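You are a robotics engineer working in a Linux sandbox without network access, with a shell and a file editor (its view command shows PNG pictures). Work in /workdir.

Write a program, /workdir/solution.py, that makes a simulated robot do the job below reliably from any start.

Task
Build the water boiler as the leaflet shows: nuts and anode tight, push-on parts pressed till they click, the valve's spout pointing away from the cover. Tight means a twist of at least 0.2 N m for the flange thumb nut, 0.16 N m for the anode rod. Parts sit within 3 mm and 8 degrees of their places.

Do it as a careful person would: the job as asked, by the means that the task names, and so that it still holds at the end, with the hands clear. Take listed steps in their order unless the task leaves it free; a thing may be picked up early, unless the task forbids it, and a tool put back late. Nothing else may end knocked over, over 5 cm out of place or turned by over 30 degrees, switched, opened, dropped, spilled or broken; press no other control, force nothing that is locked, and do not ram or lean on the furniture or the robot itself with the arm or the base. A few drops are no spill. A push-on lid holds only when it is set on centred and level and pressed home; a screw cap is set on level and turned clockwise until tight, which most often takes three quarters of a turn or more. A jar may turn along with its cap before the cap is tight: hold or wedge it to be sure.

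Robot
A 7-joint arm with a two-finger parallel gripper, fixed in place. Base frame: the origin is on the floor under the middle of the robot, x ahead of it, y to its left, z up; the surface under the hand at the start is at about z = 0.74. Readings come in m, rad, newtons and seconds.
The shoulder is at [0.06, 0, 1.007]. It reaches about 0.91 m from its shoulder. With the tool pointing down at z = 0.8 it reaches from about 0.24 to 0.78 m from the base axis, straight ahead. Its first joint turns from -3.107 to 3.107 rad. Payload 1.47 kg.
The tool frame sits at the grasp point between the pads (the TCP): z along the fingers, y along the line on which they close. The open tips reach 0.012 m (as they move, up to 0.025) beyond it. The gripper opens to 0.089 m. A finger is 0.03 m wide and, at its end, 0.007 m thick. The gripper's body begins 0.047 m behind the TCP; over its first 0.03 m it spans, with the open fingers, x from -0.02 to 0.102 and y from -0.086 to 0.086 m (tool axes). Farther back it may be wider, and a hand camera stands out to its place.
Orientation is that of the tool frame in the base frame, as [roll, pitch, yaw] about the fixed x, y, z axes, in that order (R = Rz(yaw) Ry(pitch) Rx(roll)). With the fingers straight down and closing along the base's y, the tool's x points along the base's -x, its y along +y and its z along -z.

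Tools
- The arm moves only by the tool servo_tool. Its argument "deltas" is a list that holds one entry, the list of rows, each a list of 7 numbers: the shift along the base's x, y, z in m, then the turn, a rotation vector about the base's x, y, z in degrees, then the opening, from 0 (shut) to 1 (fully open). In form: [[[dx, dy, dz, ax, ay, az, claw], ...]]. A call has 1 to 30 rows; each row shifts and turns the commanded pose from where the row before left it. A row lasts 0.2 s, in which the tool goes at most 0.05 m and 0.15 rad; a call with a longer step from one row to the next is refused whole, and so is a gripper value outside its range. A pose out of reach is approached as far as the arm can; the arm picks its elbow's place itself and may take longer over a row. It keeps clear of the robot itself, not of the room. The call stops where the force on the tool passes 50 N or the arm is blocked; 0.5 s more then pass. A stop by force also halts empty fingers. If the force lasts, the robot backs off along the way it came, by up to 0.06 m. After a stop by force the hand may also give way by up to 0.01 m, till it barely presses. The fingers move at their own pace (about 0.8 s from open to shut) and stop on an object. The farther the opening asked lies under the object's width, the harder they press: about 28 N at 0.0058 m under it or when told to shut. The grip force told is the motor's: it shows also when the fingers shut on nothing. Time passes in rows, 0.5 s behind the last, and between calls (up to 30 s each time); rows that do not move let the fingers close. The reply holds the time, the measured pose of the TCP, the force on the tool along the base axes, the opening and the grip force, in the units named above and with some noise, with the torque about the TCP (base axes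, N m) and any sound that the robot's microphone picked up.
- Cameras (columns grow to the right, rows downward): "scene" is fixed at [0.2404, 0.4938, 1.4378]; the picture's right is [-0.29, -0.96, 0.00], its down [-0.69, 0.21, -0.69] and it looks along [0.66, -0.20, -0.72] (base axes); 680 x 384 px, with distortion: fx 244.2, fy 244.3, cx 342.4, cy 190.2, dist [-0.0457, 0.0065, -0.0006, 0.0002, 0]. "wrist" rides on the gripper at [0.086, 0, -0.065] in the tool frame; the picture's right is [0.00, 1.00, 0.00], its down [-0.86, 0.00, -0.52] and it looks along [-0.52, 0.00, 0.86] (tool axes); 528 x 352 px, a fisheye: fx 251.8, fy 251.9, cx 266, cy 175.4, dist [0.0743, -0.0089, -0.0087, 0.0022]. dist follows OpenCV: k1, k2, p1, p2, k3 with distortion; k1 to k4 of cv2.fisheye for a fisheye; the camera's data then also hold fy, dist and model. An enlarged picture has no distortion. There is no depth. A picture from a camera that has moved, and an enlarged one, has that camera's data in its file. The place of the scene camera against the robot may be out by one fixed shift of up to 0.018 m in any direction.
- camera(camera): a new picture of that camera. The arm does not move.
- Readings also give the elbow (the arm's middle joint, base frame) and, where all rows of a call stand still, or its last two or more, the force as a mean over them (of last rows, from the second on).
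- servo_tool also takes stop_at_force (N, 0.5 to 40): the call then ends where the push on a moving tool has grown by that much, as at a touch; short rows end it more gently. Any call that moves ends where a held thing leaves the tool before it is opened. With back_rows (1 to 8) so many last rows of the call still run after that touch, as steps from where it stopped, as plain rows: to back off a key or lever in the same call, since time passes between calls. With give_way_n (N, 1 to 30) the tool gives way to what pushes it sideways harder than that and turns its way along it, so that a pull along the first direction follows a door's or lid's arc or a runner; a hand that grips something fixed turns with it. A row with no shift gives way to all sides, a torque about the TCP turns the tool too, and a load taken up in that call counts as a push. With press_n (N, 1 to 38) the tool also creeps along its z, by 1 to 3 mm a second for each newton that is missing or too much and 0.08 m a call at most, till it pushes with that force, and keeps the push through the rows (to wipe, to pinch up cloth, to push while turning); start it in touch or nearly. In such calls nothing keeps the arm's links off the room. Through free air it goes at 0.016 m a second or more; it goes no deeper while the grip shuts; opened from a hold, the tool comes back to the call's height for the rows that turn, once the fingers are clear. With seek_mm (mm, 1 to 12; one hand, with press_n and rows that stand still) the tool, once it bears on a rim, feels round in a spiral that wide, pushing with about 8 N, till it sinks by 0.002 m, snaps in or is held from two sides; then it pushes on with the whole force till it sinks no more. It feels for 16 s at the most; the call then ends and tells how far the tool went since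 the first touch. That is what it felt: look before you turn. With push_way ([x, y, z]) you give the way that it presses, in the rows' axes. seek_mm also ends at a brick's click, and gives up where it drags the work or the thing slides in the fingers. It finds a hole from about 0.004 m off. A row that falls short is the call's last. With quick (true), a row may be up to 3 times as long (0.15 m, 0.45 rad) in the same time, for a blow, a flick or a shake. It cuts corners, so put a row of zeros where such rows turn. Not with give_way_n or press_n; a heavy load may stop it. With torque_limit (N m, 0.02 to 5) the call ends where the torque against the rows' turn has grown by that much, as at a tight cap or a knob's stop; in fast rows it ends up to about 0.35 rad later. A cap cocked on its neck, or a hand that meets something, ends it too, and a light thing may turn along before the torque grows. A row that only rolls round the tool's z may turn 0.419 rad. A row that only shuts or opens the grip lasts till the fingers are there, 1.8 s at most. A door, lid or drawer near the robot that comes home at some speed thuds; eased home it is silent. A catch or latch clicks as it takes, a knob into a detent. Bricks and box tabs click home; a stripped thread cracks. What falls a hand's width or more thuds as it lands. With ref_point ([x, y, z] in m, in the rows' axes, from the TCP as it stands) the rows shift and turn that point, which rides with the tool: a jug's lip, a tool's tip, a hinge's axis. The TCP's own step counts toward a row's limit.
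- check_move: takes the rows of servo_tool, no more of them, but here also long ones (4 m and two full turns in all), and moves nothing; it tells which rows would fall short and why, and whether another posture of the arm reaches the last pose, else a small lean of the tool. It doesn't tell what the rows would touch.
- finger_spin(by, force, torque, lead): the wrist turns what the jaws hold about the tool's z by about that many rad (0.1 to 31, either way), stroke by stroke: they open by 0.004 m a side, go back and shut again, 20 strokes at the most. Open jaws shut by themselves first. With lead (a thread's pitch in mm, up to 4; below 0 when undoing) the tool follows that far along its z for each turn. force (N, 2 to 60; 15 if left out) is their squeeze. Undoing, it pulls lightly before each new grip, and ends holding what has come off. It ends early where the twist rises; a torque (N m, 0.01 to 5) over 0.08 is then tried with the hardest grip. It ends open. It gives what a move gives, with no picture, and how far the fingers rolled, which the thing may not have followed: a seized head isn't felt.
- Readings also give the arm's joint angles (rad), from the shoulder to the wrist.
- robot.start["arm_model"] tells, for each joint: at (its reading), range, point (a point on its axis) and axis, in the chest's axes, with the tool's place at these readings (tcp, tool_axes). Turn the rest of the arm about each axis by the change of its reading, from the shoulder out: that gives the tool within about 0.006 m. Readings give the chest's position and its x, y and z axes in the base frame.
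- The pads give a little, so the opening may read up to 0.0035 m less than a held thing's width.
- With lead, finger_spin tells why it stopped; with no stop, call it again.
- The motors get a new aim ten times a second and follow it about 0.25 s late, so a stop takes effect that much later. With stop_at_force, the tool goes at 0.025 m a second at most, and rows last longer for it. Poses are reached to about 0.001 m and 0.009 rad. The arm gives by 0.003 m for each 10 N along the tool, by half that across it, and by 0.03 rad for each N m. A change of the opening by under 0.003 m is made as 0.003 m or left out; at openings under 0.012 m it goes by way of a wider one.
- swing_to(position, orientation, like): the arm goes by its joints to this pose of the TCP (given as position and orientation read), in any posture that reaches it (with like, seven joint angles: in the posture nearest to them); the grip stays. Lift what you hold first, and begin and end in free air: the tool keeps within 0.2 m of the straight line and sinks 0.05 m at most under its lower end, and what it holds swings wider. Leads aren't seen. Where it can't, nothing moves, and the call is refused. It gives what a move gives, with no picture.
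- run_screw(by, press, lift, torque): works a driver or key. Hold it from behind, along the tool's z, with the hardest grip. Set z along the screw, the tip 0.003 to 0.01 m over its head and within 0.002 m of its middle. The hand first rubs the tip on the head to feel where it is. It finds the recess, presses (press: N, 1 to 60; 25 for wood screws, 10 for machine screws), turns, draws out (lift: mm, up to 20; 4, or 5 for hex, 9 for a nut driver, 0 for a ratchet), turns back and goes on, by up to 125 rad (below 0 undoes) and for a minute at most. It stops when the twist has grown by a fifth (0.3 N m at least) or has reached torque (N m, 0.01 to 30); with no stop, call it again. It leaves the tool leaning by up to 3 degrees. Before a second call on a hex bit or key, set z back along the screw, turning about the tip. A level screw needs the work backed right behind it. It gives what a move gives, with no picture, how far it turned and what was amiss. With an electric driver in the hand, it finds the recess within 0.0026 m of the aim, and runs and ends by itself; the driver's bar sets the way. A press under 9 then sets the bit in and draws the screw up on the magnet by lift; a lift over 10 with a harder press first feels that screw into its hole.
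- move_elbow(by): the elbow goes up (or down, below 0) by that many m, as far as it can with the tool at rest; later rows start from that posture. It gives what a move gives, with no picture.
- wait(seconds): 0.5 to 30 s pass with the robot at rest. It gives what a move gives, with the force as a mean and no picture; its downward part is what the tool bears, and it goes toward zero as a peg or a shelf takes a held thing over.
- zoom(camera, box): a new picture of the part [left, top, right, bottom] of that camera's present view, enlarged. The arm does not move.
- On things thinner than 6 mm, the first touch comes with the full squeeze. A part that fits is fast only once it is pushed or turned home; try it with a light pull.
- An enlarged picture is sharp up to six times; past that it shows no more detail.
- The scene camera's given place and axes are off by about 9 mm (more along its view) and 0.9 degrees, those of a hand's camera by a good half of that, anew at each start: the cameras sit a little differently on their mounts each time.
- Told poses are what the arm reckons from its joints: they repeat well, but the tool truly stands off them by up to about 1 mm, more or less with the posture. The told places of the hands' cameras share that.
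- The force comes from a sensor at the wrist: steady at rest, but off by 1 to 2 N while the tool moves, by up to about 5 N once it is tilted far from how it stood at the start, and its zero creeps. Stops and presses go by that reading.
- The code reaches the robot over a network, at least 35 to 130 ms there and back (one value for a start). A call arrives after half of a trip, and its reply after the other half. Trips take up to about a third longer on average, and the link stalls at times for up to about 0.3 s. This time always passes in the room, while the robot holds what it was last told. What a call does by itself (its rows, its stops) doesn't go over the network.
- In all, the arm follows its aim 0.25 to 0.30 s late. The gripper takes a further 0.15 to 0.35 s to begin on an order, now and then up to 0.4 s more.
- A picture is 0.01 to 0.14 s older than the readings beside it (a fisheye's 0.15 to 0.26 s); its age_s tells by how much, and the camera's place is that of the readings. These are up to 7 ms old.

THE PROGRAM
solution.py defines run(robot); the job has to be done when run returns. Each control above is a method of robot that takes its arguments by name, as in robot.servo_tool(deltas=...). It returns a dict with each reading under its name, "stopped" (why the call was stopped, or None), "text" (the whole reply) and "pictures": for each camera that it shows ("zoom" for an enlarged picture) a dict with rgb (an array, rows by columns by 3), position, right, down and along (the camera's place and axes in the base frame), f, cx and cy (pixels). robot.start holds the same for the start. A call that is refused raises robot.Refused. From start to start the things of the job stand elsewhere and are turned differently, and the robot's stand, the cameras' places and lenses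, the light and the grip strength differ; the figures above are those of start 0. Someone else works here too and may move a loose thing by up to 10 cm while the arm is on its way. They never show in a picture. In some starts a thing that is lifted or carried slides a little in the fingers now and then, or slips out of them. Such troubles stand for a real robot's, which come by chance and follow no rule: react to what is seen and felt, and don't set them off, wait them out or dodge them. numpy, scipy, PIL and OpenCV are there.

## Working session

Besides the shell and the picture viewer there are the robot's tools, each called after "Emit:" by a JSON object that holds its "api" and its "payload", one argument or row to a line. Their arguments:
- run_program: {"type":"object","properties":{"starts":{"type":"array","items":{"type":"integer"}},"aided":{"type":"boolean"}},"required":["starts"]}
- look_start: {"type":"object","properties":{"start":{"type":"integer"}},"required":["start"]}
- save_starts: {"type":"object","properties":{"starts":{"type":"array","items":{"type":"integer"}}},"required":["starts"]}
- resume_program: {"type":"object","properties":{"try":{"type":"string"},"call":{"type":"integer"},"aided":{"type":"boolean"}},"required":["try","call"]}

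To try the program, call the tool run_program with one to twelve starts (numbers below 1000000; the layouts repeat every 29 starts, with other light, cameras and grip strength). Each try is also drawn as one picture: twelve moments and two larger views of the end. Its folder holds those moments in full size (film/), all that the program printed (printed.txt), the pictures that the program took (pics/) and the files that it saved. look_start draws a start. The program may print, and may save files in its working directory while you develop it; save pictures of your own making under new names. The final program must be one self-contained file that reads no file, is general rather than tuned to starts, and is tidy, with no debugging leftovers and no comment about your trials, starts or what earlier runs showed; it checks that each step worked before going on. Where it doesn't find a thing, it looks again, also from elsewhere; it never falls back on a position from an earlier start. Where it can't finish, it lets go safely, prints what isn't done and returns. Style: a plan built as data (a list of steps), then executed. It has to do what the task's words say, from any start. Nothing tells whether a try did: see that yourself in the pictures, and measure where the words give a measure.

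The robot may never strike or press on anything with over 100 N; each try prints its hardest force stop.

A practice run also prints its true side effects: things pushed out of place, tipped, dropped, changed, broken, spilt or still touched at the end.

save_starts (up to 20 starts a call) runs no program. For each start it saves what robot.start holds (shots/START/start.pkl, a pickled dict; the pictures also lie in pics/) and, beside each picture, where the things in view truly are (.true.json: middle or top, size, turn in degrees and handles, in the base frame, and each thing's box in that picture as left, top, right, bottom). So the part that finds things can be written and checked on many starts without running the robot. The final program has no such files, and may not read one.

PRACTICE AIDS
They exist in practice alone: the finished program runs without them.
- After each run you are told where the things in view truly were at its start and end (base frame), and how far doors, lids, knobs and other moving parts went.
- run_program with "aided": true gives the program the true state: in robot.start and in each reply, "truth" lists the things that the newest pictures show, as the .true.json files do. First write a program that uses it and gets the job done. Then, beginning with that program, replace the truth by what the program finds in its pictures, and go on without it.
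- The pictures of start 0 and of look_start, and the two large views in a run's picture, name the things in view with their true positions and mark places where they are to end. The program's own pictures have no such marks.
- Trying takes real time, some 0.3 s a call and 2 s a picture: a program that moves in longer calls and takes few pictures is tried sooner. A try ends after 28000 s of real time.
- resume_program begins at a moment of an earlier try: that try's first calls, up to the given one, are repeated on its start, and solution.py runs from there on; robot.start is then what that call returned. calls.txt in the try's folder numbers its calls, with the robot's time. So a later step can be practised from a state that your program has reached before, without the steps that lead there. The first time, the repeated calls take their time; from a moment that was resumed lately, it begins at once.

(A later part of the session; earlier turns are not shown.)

View /workdir/v/a.png

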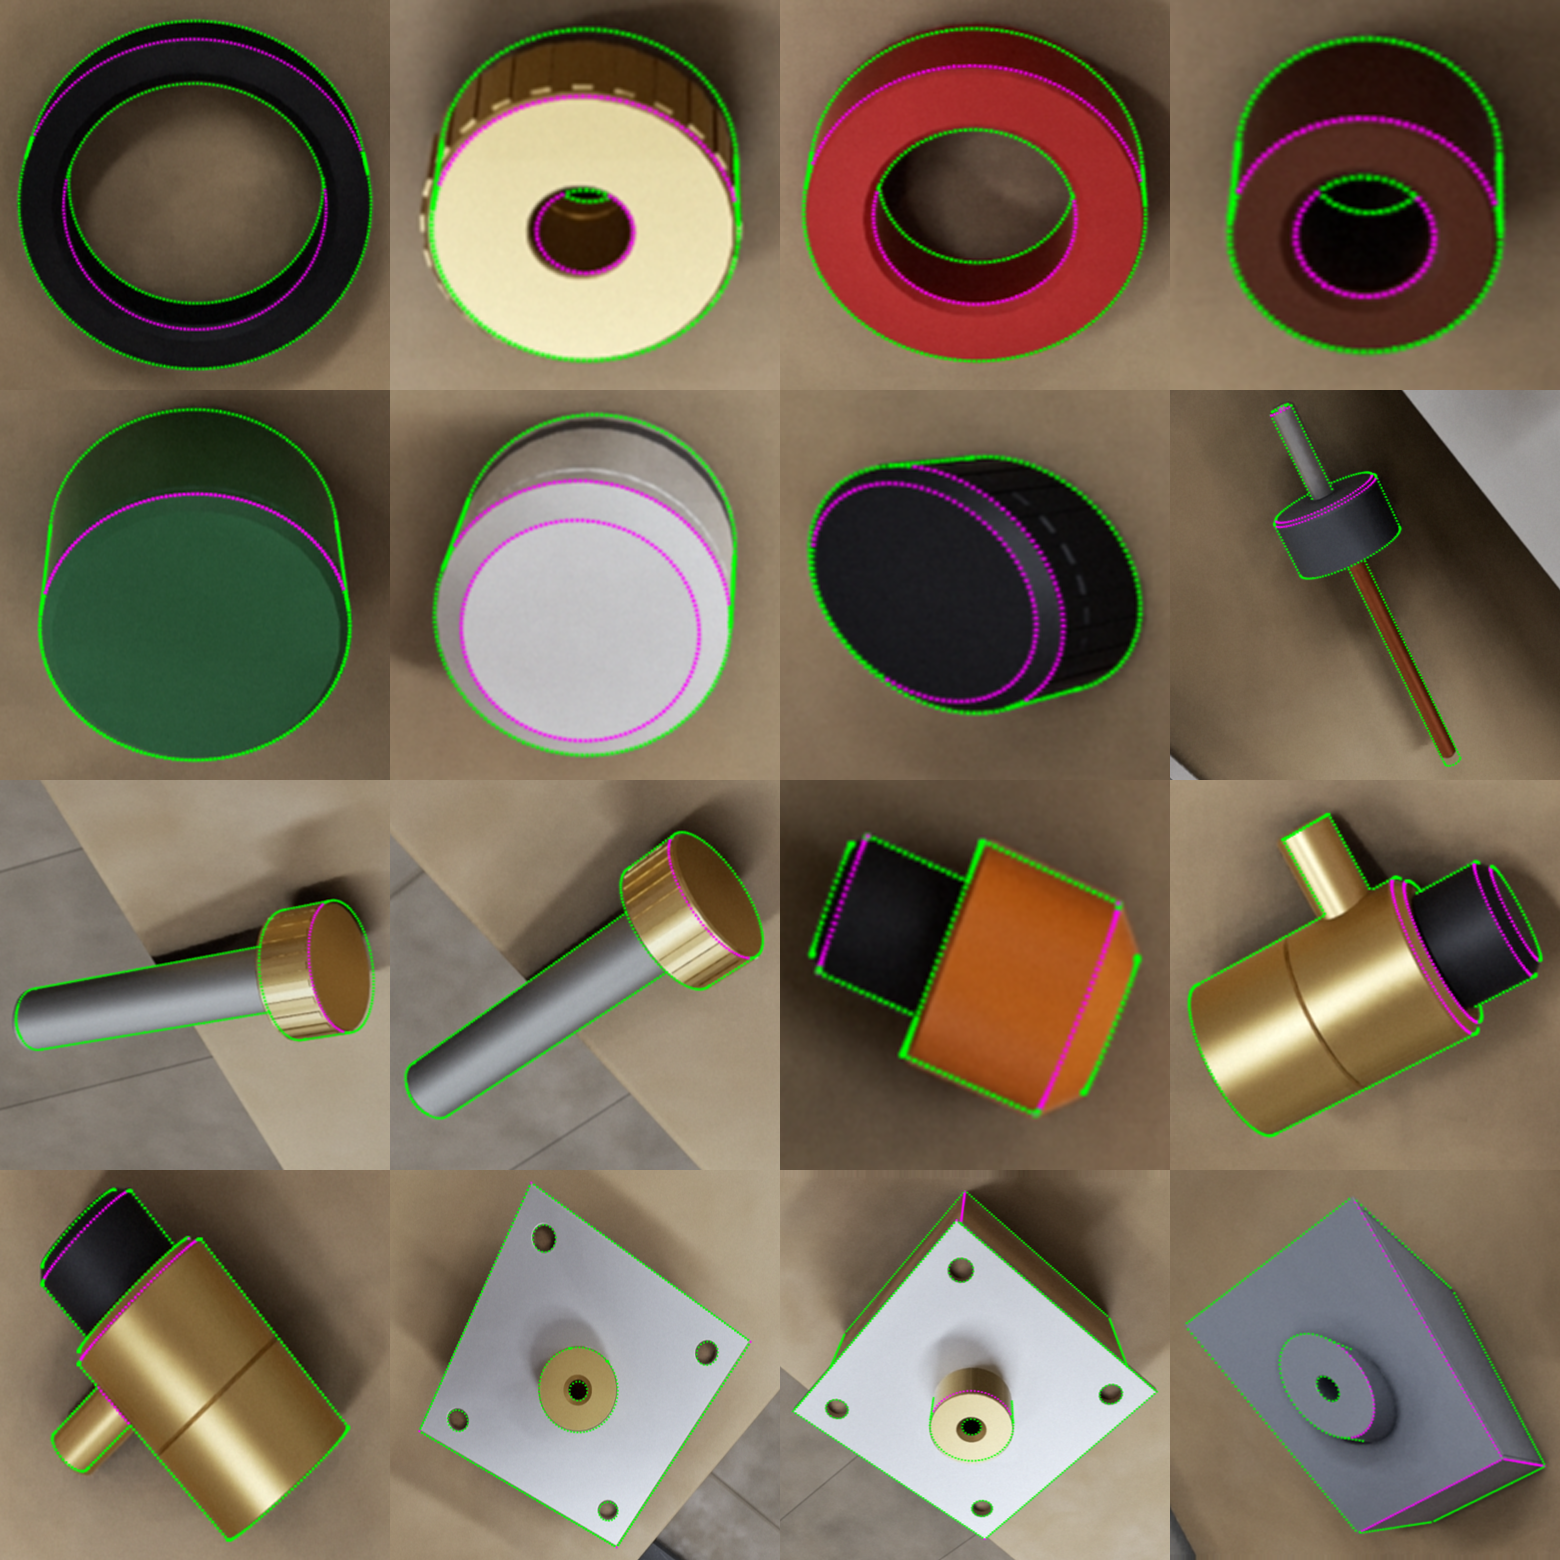

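```bash
cd /workdir
python3 - <<'E'
s=open('/workdir/src/20_parts.py').read()
s=s[:s.index('def hand_shape')]+'''def hand_solids(width):
    """The fingers, knuckles, body and camera in the tool frame, at an opening."""
    half, tip = width / MM / 2, tip_depth(width) / MM
    solids = []
    for s in (-1, 1):
        solids += [Block("finger", (-16.2, s * (half - 0.2), tip - 43), (16.2, s * (half + 7.2), tip + 0.2)),
                   Block("finger", (-10, s * half, tip - 43), (10, s * (half + 14), tip - 9)),
                   Block("link", (-15, s * (half + 1), tip - 75), (15, s * (half + 21), tip - 39)),
                   Block("link", (-10, s * (half + 10), -85), (10, s * (half + 35), tip - 50)),
                   Block("link", (-9, s * 50, -90), (9, s * (half * 0.65 + 58), tip - 62))]
    return solids + [Block("body", (-20, -52, -100), (32, 52, -47)), Block("body", (-38, -52, -190), (38, 52, -100)),
                     Block("body", (-58, -19, -122), (-30, 19, -82)), Block("camera", (38, -8, -130), (80, 8, -90)),
                     Block("camera", (72, -17, -102), (112, 17, -62))]


@functools.lru_cache(maxsize=None)
def hand_at(half_millimetres):
    solids = hand_solids(half_millimetres * MM / 2)
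    skins = [s.skin((5 if s.colour == "finger" else 11) * MM) for s in solids]
    berth = [np.full(len(k), {"finger": 0.0, "link": 2.0}.get(s.colour, 6.0) * MM) for s, k in zip(solids, skins)]
    return Shape(*[s for s in solids if s.colour != "camera"]), np.vstack(skins), np.concatenate(berth)


def hand_shape(width):
    return hand_at(round(2 * width / MM))[0]


def hand_points(width):
    """Points on the hand's surface, and the extra room that each of them is given."""
    return hand_at(round(2 * width / MM))[1:]


# ---------------------------------------------------------------- the things on the table

FLANGE, ANODE_BOSS, LAMP_HOLDER, HOT_PIPE, COLD_PIPE = (-70, 0), (52, 20), (52, -60), (122, 50), (122, -50)
BOLT_SQUARE = [(-42, -42), (42, 42), (-42, 42), (42, -42)]
STUDS = [(FLANGE[0] + x, FLANGE[1] + y) for x, y in BOLT_SQUARE]

SHAPES = {
    "tank": Shape(
        Block("white", (-160, -90, 0), (160, 90, 100), 24.7), hole(20.7, 100, at(*FLANGE)),
        tube("steel", 30.9, 33.8, 100.15, 105, at(*FLANGE)),
        tube("steel", 8.4, 13.9, 100.15, 107, at(*ANODE_BOSS)), hole(8.3, 106.8, at(*ANODE_BOSS)),
        tube("black", 7, 9.9, 100.15, 110, at(*LAMP_HOLDER)), hole(6.9, 109.8, at(*LAMP_HOLDER), "black"),
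        *[rod("copper", 9.9, 100.15, 134, at(*pipe), (0, 1.6)) for pipe in (HOT_PIPE, COLD_PIPE)],
        *[rod("steel", 6.8, 100.15, 112.3, at(*stud)) for stud in STUDS],
        *[rod("steel", 3.95, 112.45, 144, at(*stud), (0, 1)) for stud in STUDS]),
    "gasket": Shape(tube("black", 21.5, 28.9, 0, 12)),
    "element": Shape(
        Block("steel", (-56, -56, 71), (56, 56, 74)), rod("copper", 17, 0, 70.8), rod("brass", 17, 74.15, 94),
        hole(3.8, 94), *[hole(4.8, 74, at(*bolt)) for bolt in BOLT_SQUARE]),
    "bush": Shape(tube("brown", 4.6, 8.95, 0, 12)),
    "nut": Shape(tube("brass", 4.2, 13.3, 0, 14)),
    "anode": Shape(rod("steel", 7.5, 0, 76, None, (1.5, 0)), rod("brass", 14.6, 76.15, 89)),
    "thermostat": Shape(rod("copper", 3, 0, 85, None, (1, 0)), rod("grey", 18.5, 85.15, 105, None, (0, 1)),
                        rod("steel", 3.7, 105.15, 137, None, (0, 0.8))),
    "anode cap": Shape(rod("green", 19, 0, 26, None, (0, 1.8))),
    "cover": Shape(Block("grey", (-63, -63, 0), (63, 63, 64)), rod("grey", 24, 64.15, 78), hole(5.6, 78)),
    "lamp": Shape(rod("black", 5.5, 0, 10, None, (1, 0)), rod("orange", 8.8, 10.15, 25, None, (0, 3))),
    "knob": Shape(rod("black", 17, 0, 18, None, (0, 2))),
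    "blue collar": Shape(tube("blue", 10.7, 18, 0, 11)),
    "red collar": Shape(tube("red", 10.7, 18, 0, 11)),
    "pipe cap": Shape(rod("white", 15.1, 0, 26, None, (0, 3))),
    "valve": Shape(rod("brass", 15, 0, 42, None, (0, 1.5)), rod("black", 10.9, 42.15, 56, None, (0, 2)),
                   rod("brass", 4.4, 14, 30, at(0, 0, 31.5) @ turn(y=90 * DEG))),
    "rack": Shape(Block("wood", (-90, -27, 0), (90, 27, 87)),
                  hole(4, 87, at(-60, 0)), hole(8.5, 87, at(6, 0)), hole(6.5, 87, at(64, 0))),
    "stand": Shape(Block("wood", (-50, -50, 0), (50, 50, 76)), hole(20, 76)),
}


'''
open('/workdir/src/20_parts.py','w').write(s)
h=open('/workdir/src/00_head.py').read().replace('import itertools','import functools\nimport itertools'); open('/workdir/src/00_head.py','w').write(h)
E
cat > src/40_arm.py <<'E'
# ---------------------------------------------------------------- the arm

FULL_OPENING = 0.0887


def hand_down(yaw, lean=0.0):
    """The tool pointing down with its camera toward yaw; lean swings the fingers to the camera's side."""
    return turn(z=yaw) @ turn(x=np.pi) @ turn(y=lean)


class Kinematics:
    """The arm's joints, kept with the elbow up in the upright plane through the wrist."""

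    def __init__(self, start):
        model, chest = start["arm_model"], np.array(start["chest position"])
        self.reading, self.limits = np.array(model["at"]), np.array(model["range"])
        self.points, self.axes = np.array(model["point"]) + chest, unit(model["axis"])
        self.tool = pose_of(np.array(model["tcp"]) + chest, Rotation.from_matrix(np.array(model["tool_axes"]).T).as_matrix())
        self.shoulder = self.points[0]

    def forward(self, joints):
        """The tool's pose, and a point and the axis of each joint."""
        turns = Rotation.from_rotvec(self.axes * (joints - self.reading)[:, None]).as_matrix()
        rotation, offset, points, axes = np.eye(3), np.zeros(3), np.empty((7, 3)), np.empty((7, 3))
        for k in range(7):
            points[k], axes[k] = rotation @ self.points[k] + offset, rotation @ self.axes[k]
            rotation = rotation @ turns[k]
            offset = points[k] - rotation @ self.points[k]
        return pose_of(offset, rotation) @ self.tool, points, axes

    def solve(self, pose, near=None, spare_roll=0.1):
        """Joint angles that reach the pose with some room to their limits, or None."""
        behind = apply(pose, [0, 0, -0.247]) - self.shoulder
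        if not 0.13 < norm(behind) < 0.73:
            return None
        if near is None:
            joints = np.array([heading(behind), 0.1, 0, 1.5, 0, 1.3, 0])
            joints[6] = heading(self.forward(joints)[0][:3, :3].T @ pose[:3, 0])
        else:
            joints = np.array(near, float) * [1, 1, 0, 1, 1, 1, 1]
        for _ in range(25):
            reached, points, axes = self.forward(joints)
            miss = np.r_[pose[:3, 3] - reached[:3, 3], 0.3 * turn_between(reached, pose)]
            if norm(miss) < 1e-4:
                break
            jacobian = np.vstack([np.cross(axes, reached[:3, 3] - points).T, 0.3 * axes.T]) * [1, 1, 0, 1, 1, 1, 1]
            step = jacobian.T @ np.linalg.solve(jacobian @ jacobian.T + 1e-4 * np.eye(6), miss)
            joints += step * min(1, 0.5 / np.abs(step).max())
        else:
            return None
        if near is None:
            joints[6] = wrap(joints[6])
        room = np.minimum(joints - self.limits[:, 0], self.limits[:, 1] - joints)
        sound = room.min() > 0.05 and room[6] > spare_roll and joints[3] > 0.58 and joints[5] > 0.2 and abs(joints[4]) < 2
        return joints if sound else None


class Arm:
    """The robot's controls, with a record of where the tool is and where it is aimed."""

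    def __init__(self, robot):
        self.robot, self.kinematics = robot, Kinematics(robot.start)
        self.lens = robot.start["pictures"]["wrist"]
        self.heard = ""
        self.note(robot.start)
        self.aim, self.doubt = self.pose, 1.0
        self.opening = min(self.width, FULL_OPENING)
        self.told_mount = self.mount = inverse(self.pose) @ camera_pose(self.lens)

    def note(self, reply):
        self.reply, self.stopped = reply, reply["stopped"]
        self.pose = pose_of(reply["position"], Rotation.from_euler("xyz", reply["orientation"]).as_matrix())
        self.joints, self.width = np.array(reply["joint angles"]), reply["gripper_width"]
        self.force, self.torque = np.array(reply["force"]), np.array(reply["wrist_torque"])
        self.heard += reply["text"]

    def call(self, control, **arguments):
        self.note(getattr(self.robot, control)(**arguments))

    def lose_aim(self):
        """After a touch the robot has set its own aim; take the reading till free moves tell better."""
        self.aim, self.doubt = self.pose, 4.0

    def rows(self, rows, **options):
        claw = float(np.clip(self.opening / FULL_OPENING, 0, 1))
        self.call("servo_tool", deltas=[[[*map(float, row), claw] for row in rows]], **options)

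    def line(self, goal, step=0.025, rest=1, free=True, **options):
        """Moves the tool straight to the goal; returns False if it was stopped on the way."""
        way, rotation = goal[:3, 3] - self.aim[:3, 3], turn_between(self.aim, goal)
        count = int(max(1, np.ceil(norm(way) / step), np.ceil(norm(rotation) / 0.12)))
        rows = [np.r_[way, rotation / DEG] / count] * count + [np.zeros(6)] * rest
        for first in range(0, len(rows), 30):
            self.rows(rows[first:first + 30], **options)
            if self.stopped:
                self.lose_aim()
                return False
        self.aim = goal
        if free and self.doubt:
            share = self.doubt / (self.doubt + 1)
            self.aim = pose_of(goal[:3, 3] + share * (self.pose[:3, 3] - goal[:3, 3]),
                               (turn(*share * turn_between(goal, self.pose)) @ goal)[:3, :3])
            self.doubt = share
        return True

    def swing(self, goal, joints):
        """Goes by the joints to the goal; returns False if that was refused or stopped."""
        angles = Rotation.from_matrix(goal[:3, :3]).as_euler("xyz")
        try:
            self.call("swing_to", position=goal[:3, 3].tolist(), orientation=angles.tolist(), like=joints.tolist())
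        except self.robot.Refused:
            return False
        self.aim, self.doubt = goal, 0.0
        if self.stopped or norm(self.pose[:3, 3] - goal[:3, 3]) > 3 * MM:
            self.lose_aim()
        return not self.stopped

    def fingers(self, opening):
        self.opening = float(np.clip(opening, 0, FULL_OPENING))
        self.rows([np.zeros(6)])

    def look(self, points):
        """An enlarged picture of the wrist camera that holds these points."""
        local = apply(inverse(self.pose @ self.mount), points)
        local[:, 2] = np.maximum(local[:, 2], 0.01)
        lens = self.lens
        matrix = np.array([[lens["f"], 0, lens["cx"]], [0, lens["fy"], lens["cy"]], [0, 0, 1]])
        pixels = cv2.fisheye.projectPoints(local[None], np.zeros(3), np.zeros(3), matrix, np.array(lens["dist"], float))[0][0]
        size = np.array(lens["rgb"].shape[1::-1])
        half = np.minimum(np.maximum(np.ptp(pixels, axis=0) / 2, 45), size / 2)
        centre = np.clip((pixels.min(0) + pixels.max(0)) / 2, half, size - half)
        return self.enlarge([*(centre - half), *(centre + half)])

    def enlarge(self, box):
        reply = self.robot.zoom(camera="wrist", box=[float(side) for side in box])
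        return Picture(reply["pictures"]["zoom"], self.told_mount, self.mount, self.width)


def ball(centre, radius):
    """Points that stand for a ball."""
    ways = unit([w for w in itertools.product((-1, 0, 1), repeat=3) if any(w)])
    return centre + radius * ways


E
cat > ex/devrun.py <<'E'


# ======== dev helpers
import pickle, time, os
class Spy:
    "wraps the robot, counts calls, logs"
    def __init__(s, robot, n=0, start=None):
        s.r=robot; s.n=n; s.start=start or robot.start; s.Refused=robot.Refused; s.truth=robot.start.get('truth',[]); s.verbose=False
    def __getattr__(s,name):
        def f(**k):
            try: r=getattr(s.r,name)(**k)
            except s.Refused as e:
                s.n+=1; print(f'  [{s.n}] {name} REFUSED {e}'); raise
            s.n+=1
            if 'truth' in r: s.truth=r['truth']
            known=('time','position','orientation','force','wrist_torque','gripper_width','finger_force','joint angles','elbow','joints allow','chest')
            extra=[l for l in r['text'].split('\n') if not l.startswith(known)]
            if name not in('zoom','camera','check_move') and (s.verbose or extra or r['stopped']):
                print(f'  [{s.n}] {name}',{a:b for a,b in k.items() if a not in('deltas','like','position','orientation')},'t',r['time'],'p',r['position'],'f',r['force'],'tq',r['wrist_torque'],'w',r['gripper_width'],r['finger_force'],'|',' / '.join(extra),'' if not r['stopped'] or any(r['stopped'] in l for l in extra) else r['stopped'])
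            return r
        return f
np.set_printoptions(precision=4,suppress=True,linewidth=200)
E
cat > ex/x1.py <<'E'
MOUNT0=None
def setup(robot):
    st=pickle.load(open('/workdir/shots/0/start.pkl','rb'))
    R=Spy(robot,0,st); a=Arm(R); a.mount=pickle.load(open('/workdir/mount0.pkl','rb'))
    a.told_mount=pose_of((.0871,.0001,-.0648),Rotation.from_matrix(np.array([[0,1,0],[-.856,0,-.517],[-.517,0,.856]]).T).as_matrix())
    a.note(robot.start); a.lose_aim(); a.opening=a.width
    return R,a
T0=standing_at(.505,.0508,.74,-1.5907)
def sw(a,pose):
    q=a.kinematics.solve(pose); assert q is not None,('ik',pose[:3,3]); assert a.swing(pose,q)
def up(a,z=1.03): a.line(shift(z=max(0,z-a.aim[2,3]))@a.aim)
def tr(R,name,near): 
    l=[t for t in R.truth if name in t['name']]
    if l: t=min(l,key=lambda t:norm(np.array(t['centre'])-near)); print('   truth',t['name'],t['centre'],t['size'],t['yaw'],t['tilt'],t['foot_top_z'])
def pick(R,a,name,pose,yaw,r,ztip,lean=0,squeeze=.008,play=(3,3,1,0,0,0)):
    sh=SHAPES[name]; w=2*r*MM
    g=lambda P: shift(*apply(P,[0,0,ztip*MM]))@hand_down(yaw,lean)@shift(z=-tip_depth(w))
    pre=g(pose)@shift(z=-.06); a.fingers(w+.016); sw(a,shift(z=max(0,.97-pre[2,3]))@pre); a.line(pre)
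    p=a.look(ball(apply(pose,sh.middle),sh.reach*1.1+.005)); pose,q=fit_shape([p],sh,pose,play); print(name,'seen',pose[:3,3],q)
    G=g(pose); a.line(G@shift(z=-.025),rest=0); a.line(G,stop_at_force=8); a.fingers(w-squeeze); print('   width',a.width,a.reply['finger_force'],a.force)
    grip=inverse(a.pose)@pose; a.line(shift(z=.01)@a.aim,.005); up(a); return grip
def inhand(R,a,name,grip,play=(2,1,2,1,3,0),extra=()):
    sh=SHAPES[name]; P=a.pose@grip; p=a.look(np.vstack([ball(apply(P,sh.middle),sh.reach*1.05+.003),*extra])); P,q=fit_shape([p],sh,p.tool@grip,play,p.tool); g=inverse(p.tool)@P
    print('   in hand d',(g[:3,3]-grip[:3,3])/MM,turn_between(grip,g)/DEG,round(q,2),'pic',R.n); return g,p
def over(R,a,name,grip,xy,z,yaw,others=(),lift=.025,fixed=None):
    "hover with the part's foot at z (mm, tank frame)+lift; returns tank, grip and the tool pose as a function of foot height"
    def tool(T,grip,z):
        t=hand_down(yaw); ax=(t@grip)[:3,2]; t=turn(*swing_onto(ax,UP))@t
        if fixed is not None: t=turn(z=wrap(heading(T[:3,0])-heading((t@grip)[:3,0])+fixed/2)%fixed-fixed/2)@t
        return shift(*(apply(T,np.array([*xy,z])*MM)-(t@grip)[:3,3]))@t
    h=shift(z=lift)@tool(T0,grip,z); sw(a,shift(z=max(0,1.03-h[2,3]))@h); a.line(h)
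    grip,p=inhand(R,a,name,grip,extra=[ball(apply(T0,np.array([*xy,110])*MM),.04)])
    T,q=fit_shape([p],SHAPES['tank'],T0,[1.5,1.5,1,.1,.1,.2],None,[(SHAPES[name],p.tool@grip),*others],np.array([*xy,110])*MM); print('   tank',(apply(T,np.array([*xy,110])*MM)-apply(T0,np.array([*xy,110])*MM))/MM,round(q,2))
    a.line(shift(z=.003)@tool(T,grip,z)); return T,grip,lambda z:tool(T,grip,z)
def foot(a,T,grip): return (inverse(T)@a.pose@grip)[:3,3]/MM
def feel(a,T,grip,tool,z,force=6):
    a.line(tool(z),.005,0,False,stop_at_force=force); print('   foot',foot(a,T,grip).round(1),'f',a.force)
def inspect(R,a,name,T,xy,z,others=(),play=(1.5,1.5,4,2,2,0)):
    sh=SHAPES[name]; P=T@at(*xy,z); p=a.look(ball(apply(P,sh.middle),sh.reach+.02)); P,q=fit_shape([p],sh,P,play,None,[(SHAPES['tank'],T),*others]); print('   after',name,(inverse(T)@P)[:3,3]/MM,P[:3,2],round(q,2),'pic',R.n); tr(R,name.split()[-1],P[:3,3]); return P
def run(robot):
    R,a=setup(robot); R.verbose=False
    g=pick(R,a,'gasket',standing_at(.679,-.133),89*DEG,29,6,squeeze=.003)
    T,g,tool=over(R,a,'gasket',g,FLANGE,106,89*DEG); feel(a,T,g,tool,96); a.fingers(.066); a.line(shift(z=.05)@a.aim); inspect(R,a,'gasket',T,FLANGE,100); up(a)
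    g=pick(R,a,'element',standing_at(.356,-.414,.746,-85*DEG),5*DEG,17,77,play=(3,3,1,0,0,2)); up(a,1.06)
    s=R.start['pictures']['scene']; X=np.array([s['right'],s['down'],s['along']])@(a.pose[:3,3]-[0,0,.05]-s['position']); 
    T,g,tool=over(R,a,'element',g,FLANGE,150,-1*DEG,fixed=np.pi/2)
    X=np.array([s['right'],s['down'],s['along']])@(a.pose[:3,3]-[0,0,.07]-s['position']); u=X[:2]/X[2]*s['f']+[s['cx'],s['cy']]; R.zoom(camera='scene',box=[float(v) for v in(u[0]-55,u[1]-35,u[0]+55,u[1]+35)])
    feel(a,T,g,tool,35,10); a.fingers(.05); a.line(shift(z=.05)@a.aim); E=inspect(R,a,'element',T,FLANGE,41); up(a)
    o=[(SHAPES['element'],E)]
    g=pick(R,a,'bush',standing_at(.309,.188),40*DEG,9,2.5)
    T,g,tool=over(R,a,'bush',g,STUDS[0],145,-46*DEG,o); feel(a,T,g,tool,110); a.fingers(.028); a.line(shift(z=.05)@a.aim); inspect(R,a,'bush',T,STUDS[0],116,o); up(a)
    g=pick(R,a,'nut',standing_at(.354,-.178),-30*DEG,13.3,3)
    T,g,tool=over(R,a,'nut',g,STUDS[0],145,-46*DEG,o); feel(a,T,g,tool,125); R.verbose=True
    a.call('finger_spin',by=6.3,lead=1.25,torque=.3); print(a.reply['text']); print('   foot',foot(a,T,g)); a.lose_aim(); a.opening=a.width
    inspect(R,a,'nut',T,STUDS[0],foot(a,T,g)[2],o)
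    print('calls',R.n)
E
cat src/*.py ex/devrun.py ex/x1.py > solution.py; python3 -c "
import time;t=time.time()
import solution;print(time.time()-t)"
```

```text
0.6755871772766113
```

Emit:
{"api": "run_program", "payload": {
  "starts": [0],
  "aided": true
}}

```text
start 0: the program ran to its end; ended at 107 s after 72 calls; force stops 0; side effects: none; picture: runs/009_start0/film.png
truly, at the start (base frame, m): boiler tank middle [0.505, 0.05, 0.812], turned -91.0 degrees; flange gasket middle [0.679, -0.133, 0.746], turned -87.0 degrees; heating element middle [0.356, -0.414, 0.794], turned -85.0 degrees; insulating bush middle [0.342, 0.352, 0.746], turned -173.0 degrees; insulating bush middle [0.531, 0.25, 0.746], turned 11.0 degrees; insulating bush middle [0.414, 0.47, 0.746], turned 83.0 degrees; insulating bush middle [0.309, 0.188, 0.746], turned -112.0 degrees; red pipe collar middle [0.334, 0.093, 0.745], turned 51.0 degrees; blue pipe collar middle [0.533, 0.489, 0.745], turned -131.0 degrees; flange thumb nut middle [0.298, -0.116, 0.747], turned 12.0 degrees; flange thumb nut middle [0.354, -0.178, 0.747], turned -82.0 degrees; flange thumb nut middle [0.65, -0.362, 0.747], turned 51.0 degrees; rod thermostat middle [0.651, -0.004, 0.759], turned 74.0 degrees; terminal cover middle [0.729, 0.37, 0.779], turned 119.0 degrees; thermostat knob middle [0.595, 0.521, 0.749], turned -94.0 degrees; anode rod middle [0.269, -0.249, 0.749], turned -129.0 degrees
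truly, at the end (base frame, m): boiler tank middle [0.505, 0.05, 0.812], turned -91.0 degrees; heating element middle [0.505, 0.121, 0.863], turned -94.0 degrees; insulating bush middle [0.342, 0.352, 0.746], turned -173.0 degrees; insulating bush middle [0.531, 0.25, 0.746], turned 11.0 degrees; insulating bush middle [0.414, 0.47, 0.746], turned 83.0 degrees; insulating bush middle [0.468, 0.162, 0.894], turned 162.0 degrees; red pipe collar middle [0.334, 0.093, 0.745], turned 51.0 degrees; blue pipe collar middle [0.533, 0.489, 0.745], turned -131.0 degrees; flange thumb nut middle [0.298, -0.116, 0.747], turned 12.0 degrees; flange thumb nut middle [0.329, -0.275, 0.747], turned -63.0 degrees; rod thermostat middle [0.651, -0.004, 0.759], turned 74.0 degrees; terminal cover middle [0.729, 0.37, 0.779], turned 119.0 degrees; thermostat knob middle [0.595, 0.521, 0.749], turned -94.0 degrees; anode rod middle [0.269, -0.249, 0.749], turned -129.0 degrees; anode cap middle [0.365, 0.217, 0.753], turned 92.0 degrees; safety valve middle [0.447, 0.375, 0.752], turned 174.0 degrees
 tool changed by as much as was asked; the commanded pose now lies on the row's line, as far along as the tool got 
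   foot [-111.7  -42.   144.8] f [-0.7  0.   0.8]
  [53] servo_tool {} t 79.1 p [0.4655, 0.1618, 0.9146] f [-0.5, 0.0, 0.4] tq [0.0, -0.08, 0.0] w 0.0279 0.0 | mean force: [-0.53, 0.03, 0.47] 
   after bush [-111.7561  -43.6916  117.0977] [-0.0206  0.0039  0.9998] 0.12 pic 55
   truth insulating bush [0.467, 0.161, 0.894] [0.018, 0.018, 0.012] 162.0 0 [0.888, 0.9]
  [57] servo_tool {} t 83.4 p [0.4657, 0.1621, 1.0298] f [-0.6, 0.1, 0.3] tq [-0.02, -0.08, 0.0] w 0.0431 0.0 | mean force: [-0.5, 0.09, 0.35] 
nut seen [ 0.3528 -0.1777  0.7381] 0.6976927886315589
  [63] servo_tool {} t 92.8 p [0.3527, -0.1778, 0.7661] f [-0.2, -0.2, 0.5] tq [0.01, -0.01, -0.01] w 0.0268 27.3 | mean force: [0.03, 0.18, 0.39] 
   width 0.0268 27.3 [-0.2 -0.2  0.5]
  [65] servo_tool {} t 96.3 p [0.3526, -0.1773, 0.9522] f [-0.1, 0.1, -0.4] tq [0.0, 0.0, -0.01] w 0.0156 0.1 | heard: thud / stopped in row 8: the held thing left the tool; the commanded pose is now the measured one 
   in hand d [0.5183 0.7667 0.2348] [-0.2042 -2.6178  0.0326] 0.21 pic 68
   tank [-0.1735 -0.2202 -0.2839] 0.56
  [70] servo_tool {'stop_at_force': 6} t 104.1 p [0.4654, 0.166, 0.9251] f [0.2, -0.3, 1.5] tq [0.01, 0.03, -0.01] w 0.0188 0.1 | stopped in row 2: the force on the tool changed by as much as was asked; the commanded pose now lies on the row's line, as far along as the tool got 
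   foot [-112.9  -40.6  157.2] f [ 0.2 -0.3  1.5]
  [71] finger_spin {'by': 6.3, 'lead': 1.25, 'torque': 0.3} t 106.8 p [0.4643, 0.1651, 0.925] f [-0.3, 0.2, 0.0] tq [-0.02, -0.05, 0.0] w 0.0 22.7 | mean force: [-0.41, 0.25, 0.07] / fingers rolled: 0.0 / strokes: 0 / stopped: the jaws are shut, and hold nothing 
time: 106.8
position: [0.4643, 0.1651, 0.925]
orientation: [-3.138, -0.044, -0.801]
force: [-0.3, 0.2, 0.0]
mean force: [-0.41, 0.25, 0.07]
wrist_torque: [-0.02, -0.05, 0.0]
gripper_width: 0.0
finger_force: 22.7
joint angles: [0.349, -0.073, 0.056, 2.255, -0.044, 0.941, 1.23]
elbow: [0.0879, 0.013, 1.3032]
chest position: [-0.0, -0.0001, 1.007]
chest axes: [[1.0, 0.0, 0.0], [0.0, 1.0, 0.0], [0.0, 0.0, 1.0]]
fingers rolled: 0.0
strokes: 0
stopped: the jaws are shut, and hold nothing
   foot [-112.0838  -41.9186  157.131 ]
   after nut [-110.0726  -44.0123  160.125 ] [0.0054 0.0158 0.9999] 0.04 pic 72
   truth flange thumb nut [0.298, -0.116, 0.747] [0.027, 0.027, 0.014] 12.0 0 [0.74, 0.754]
calls 72
```

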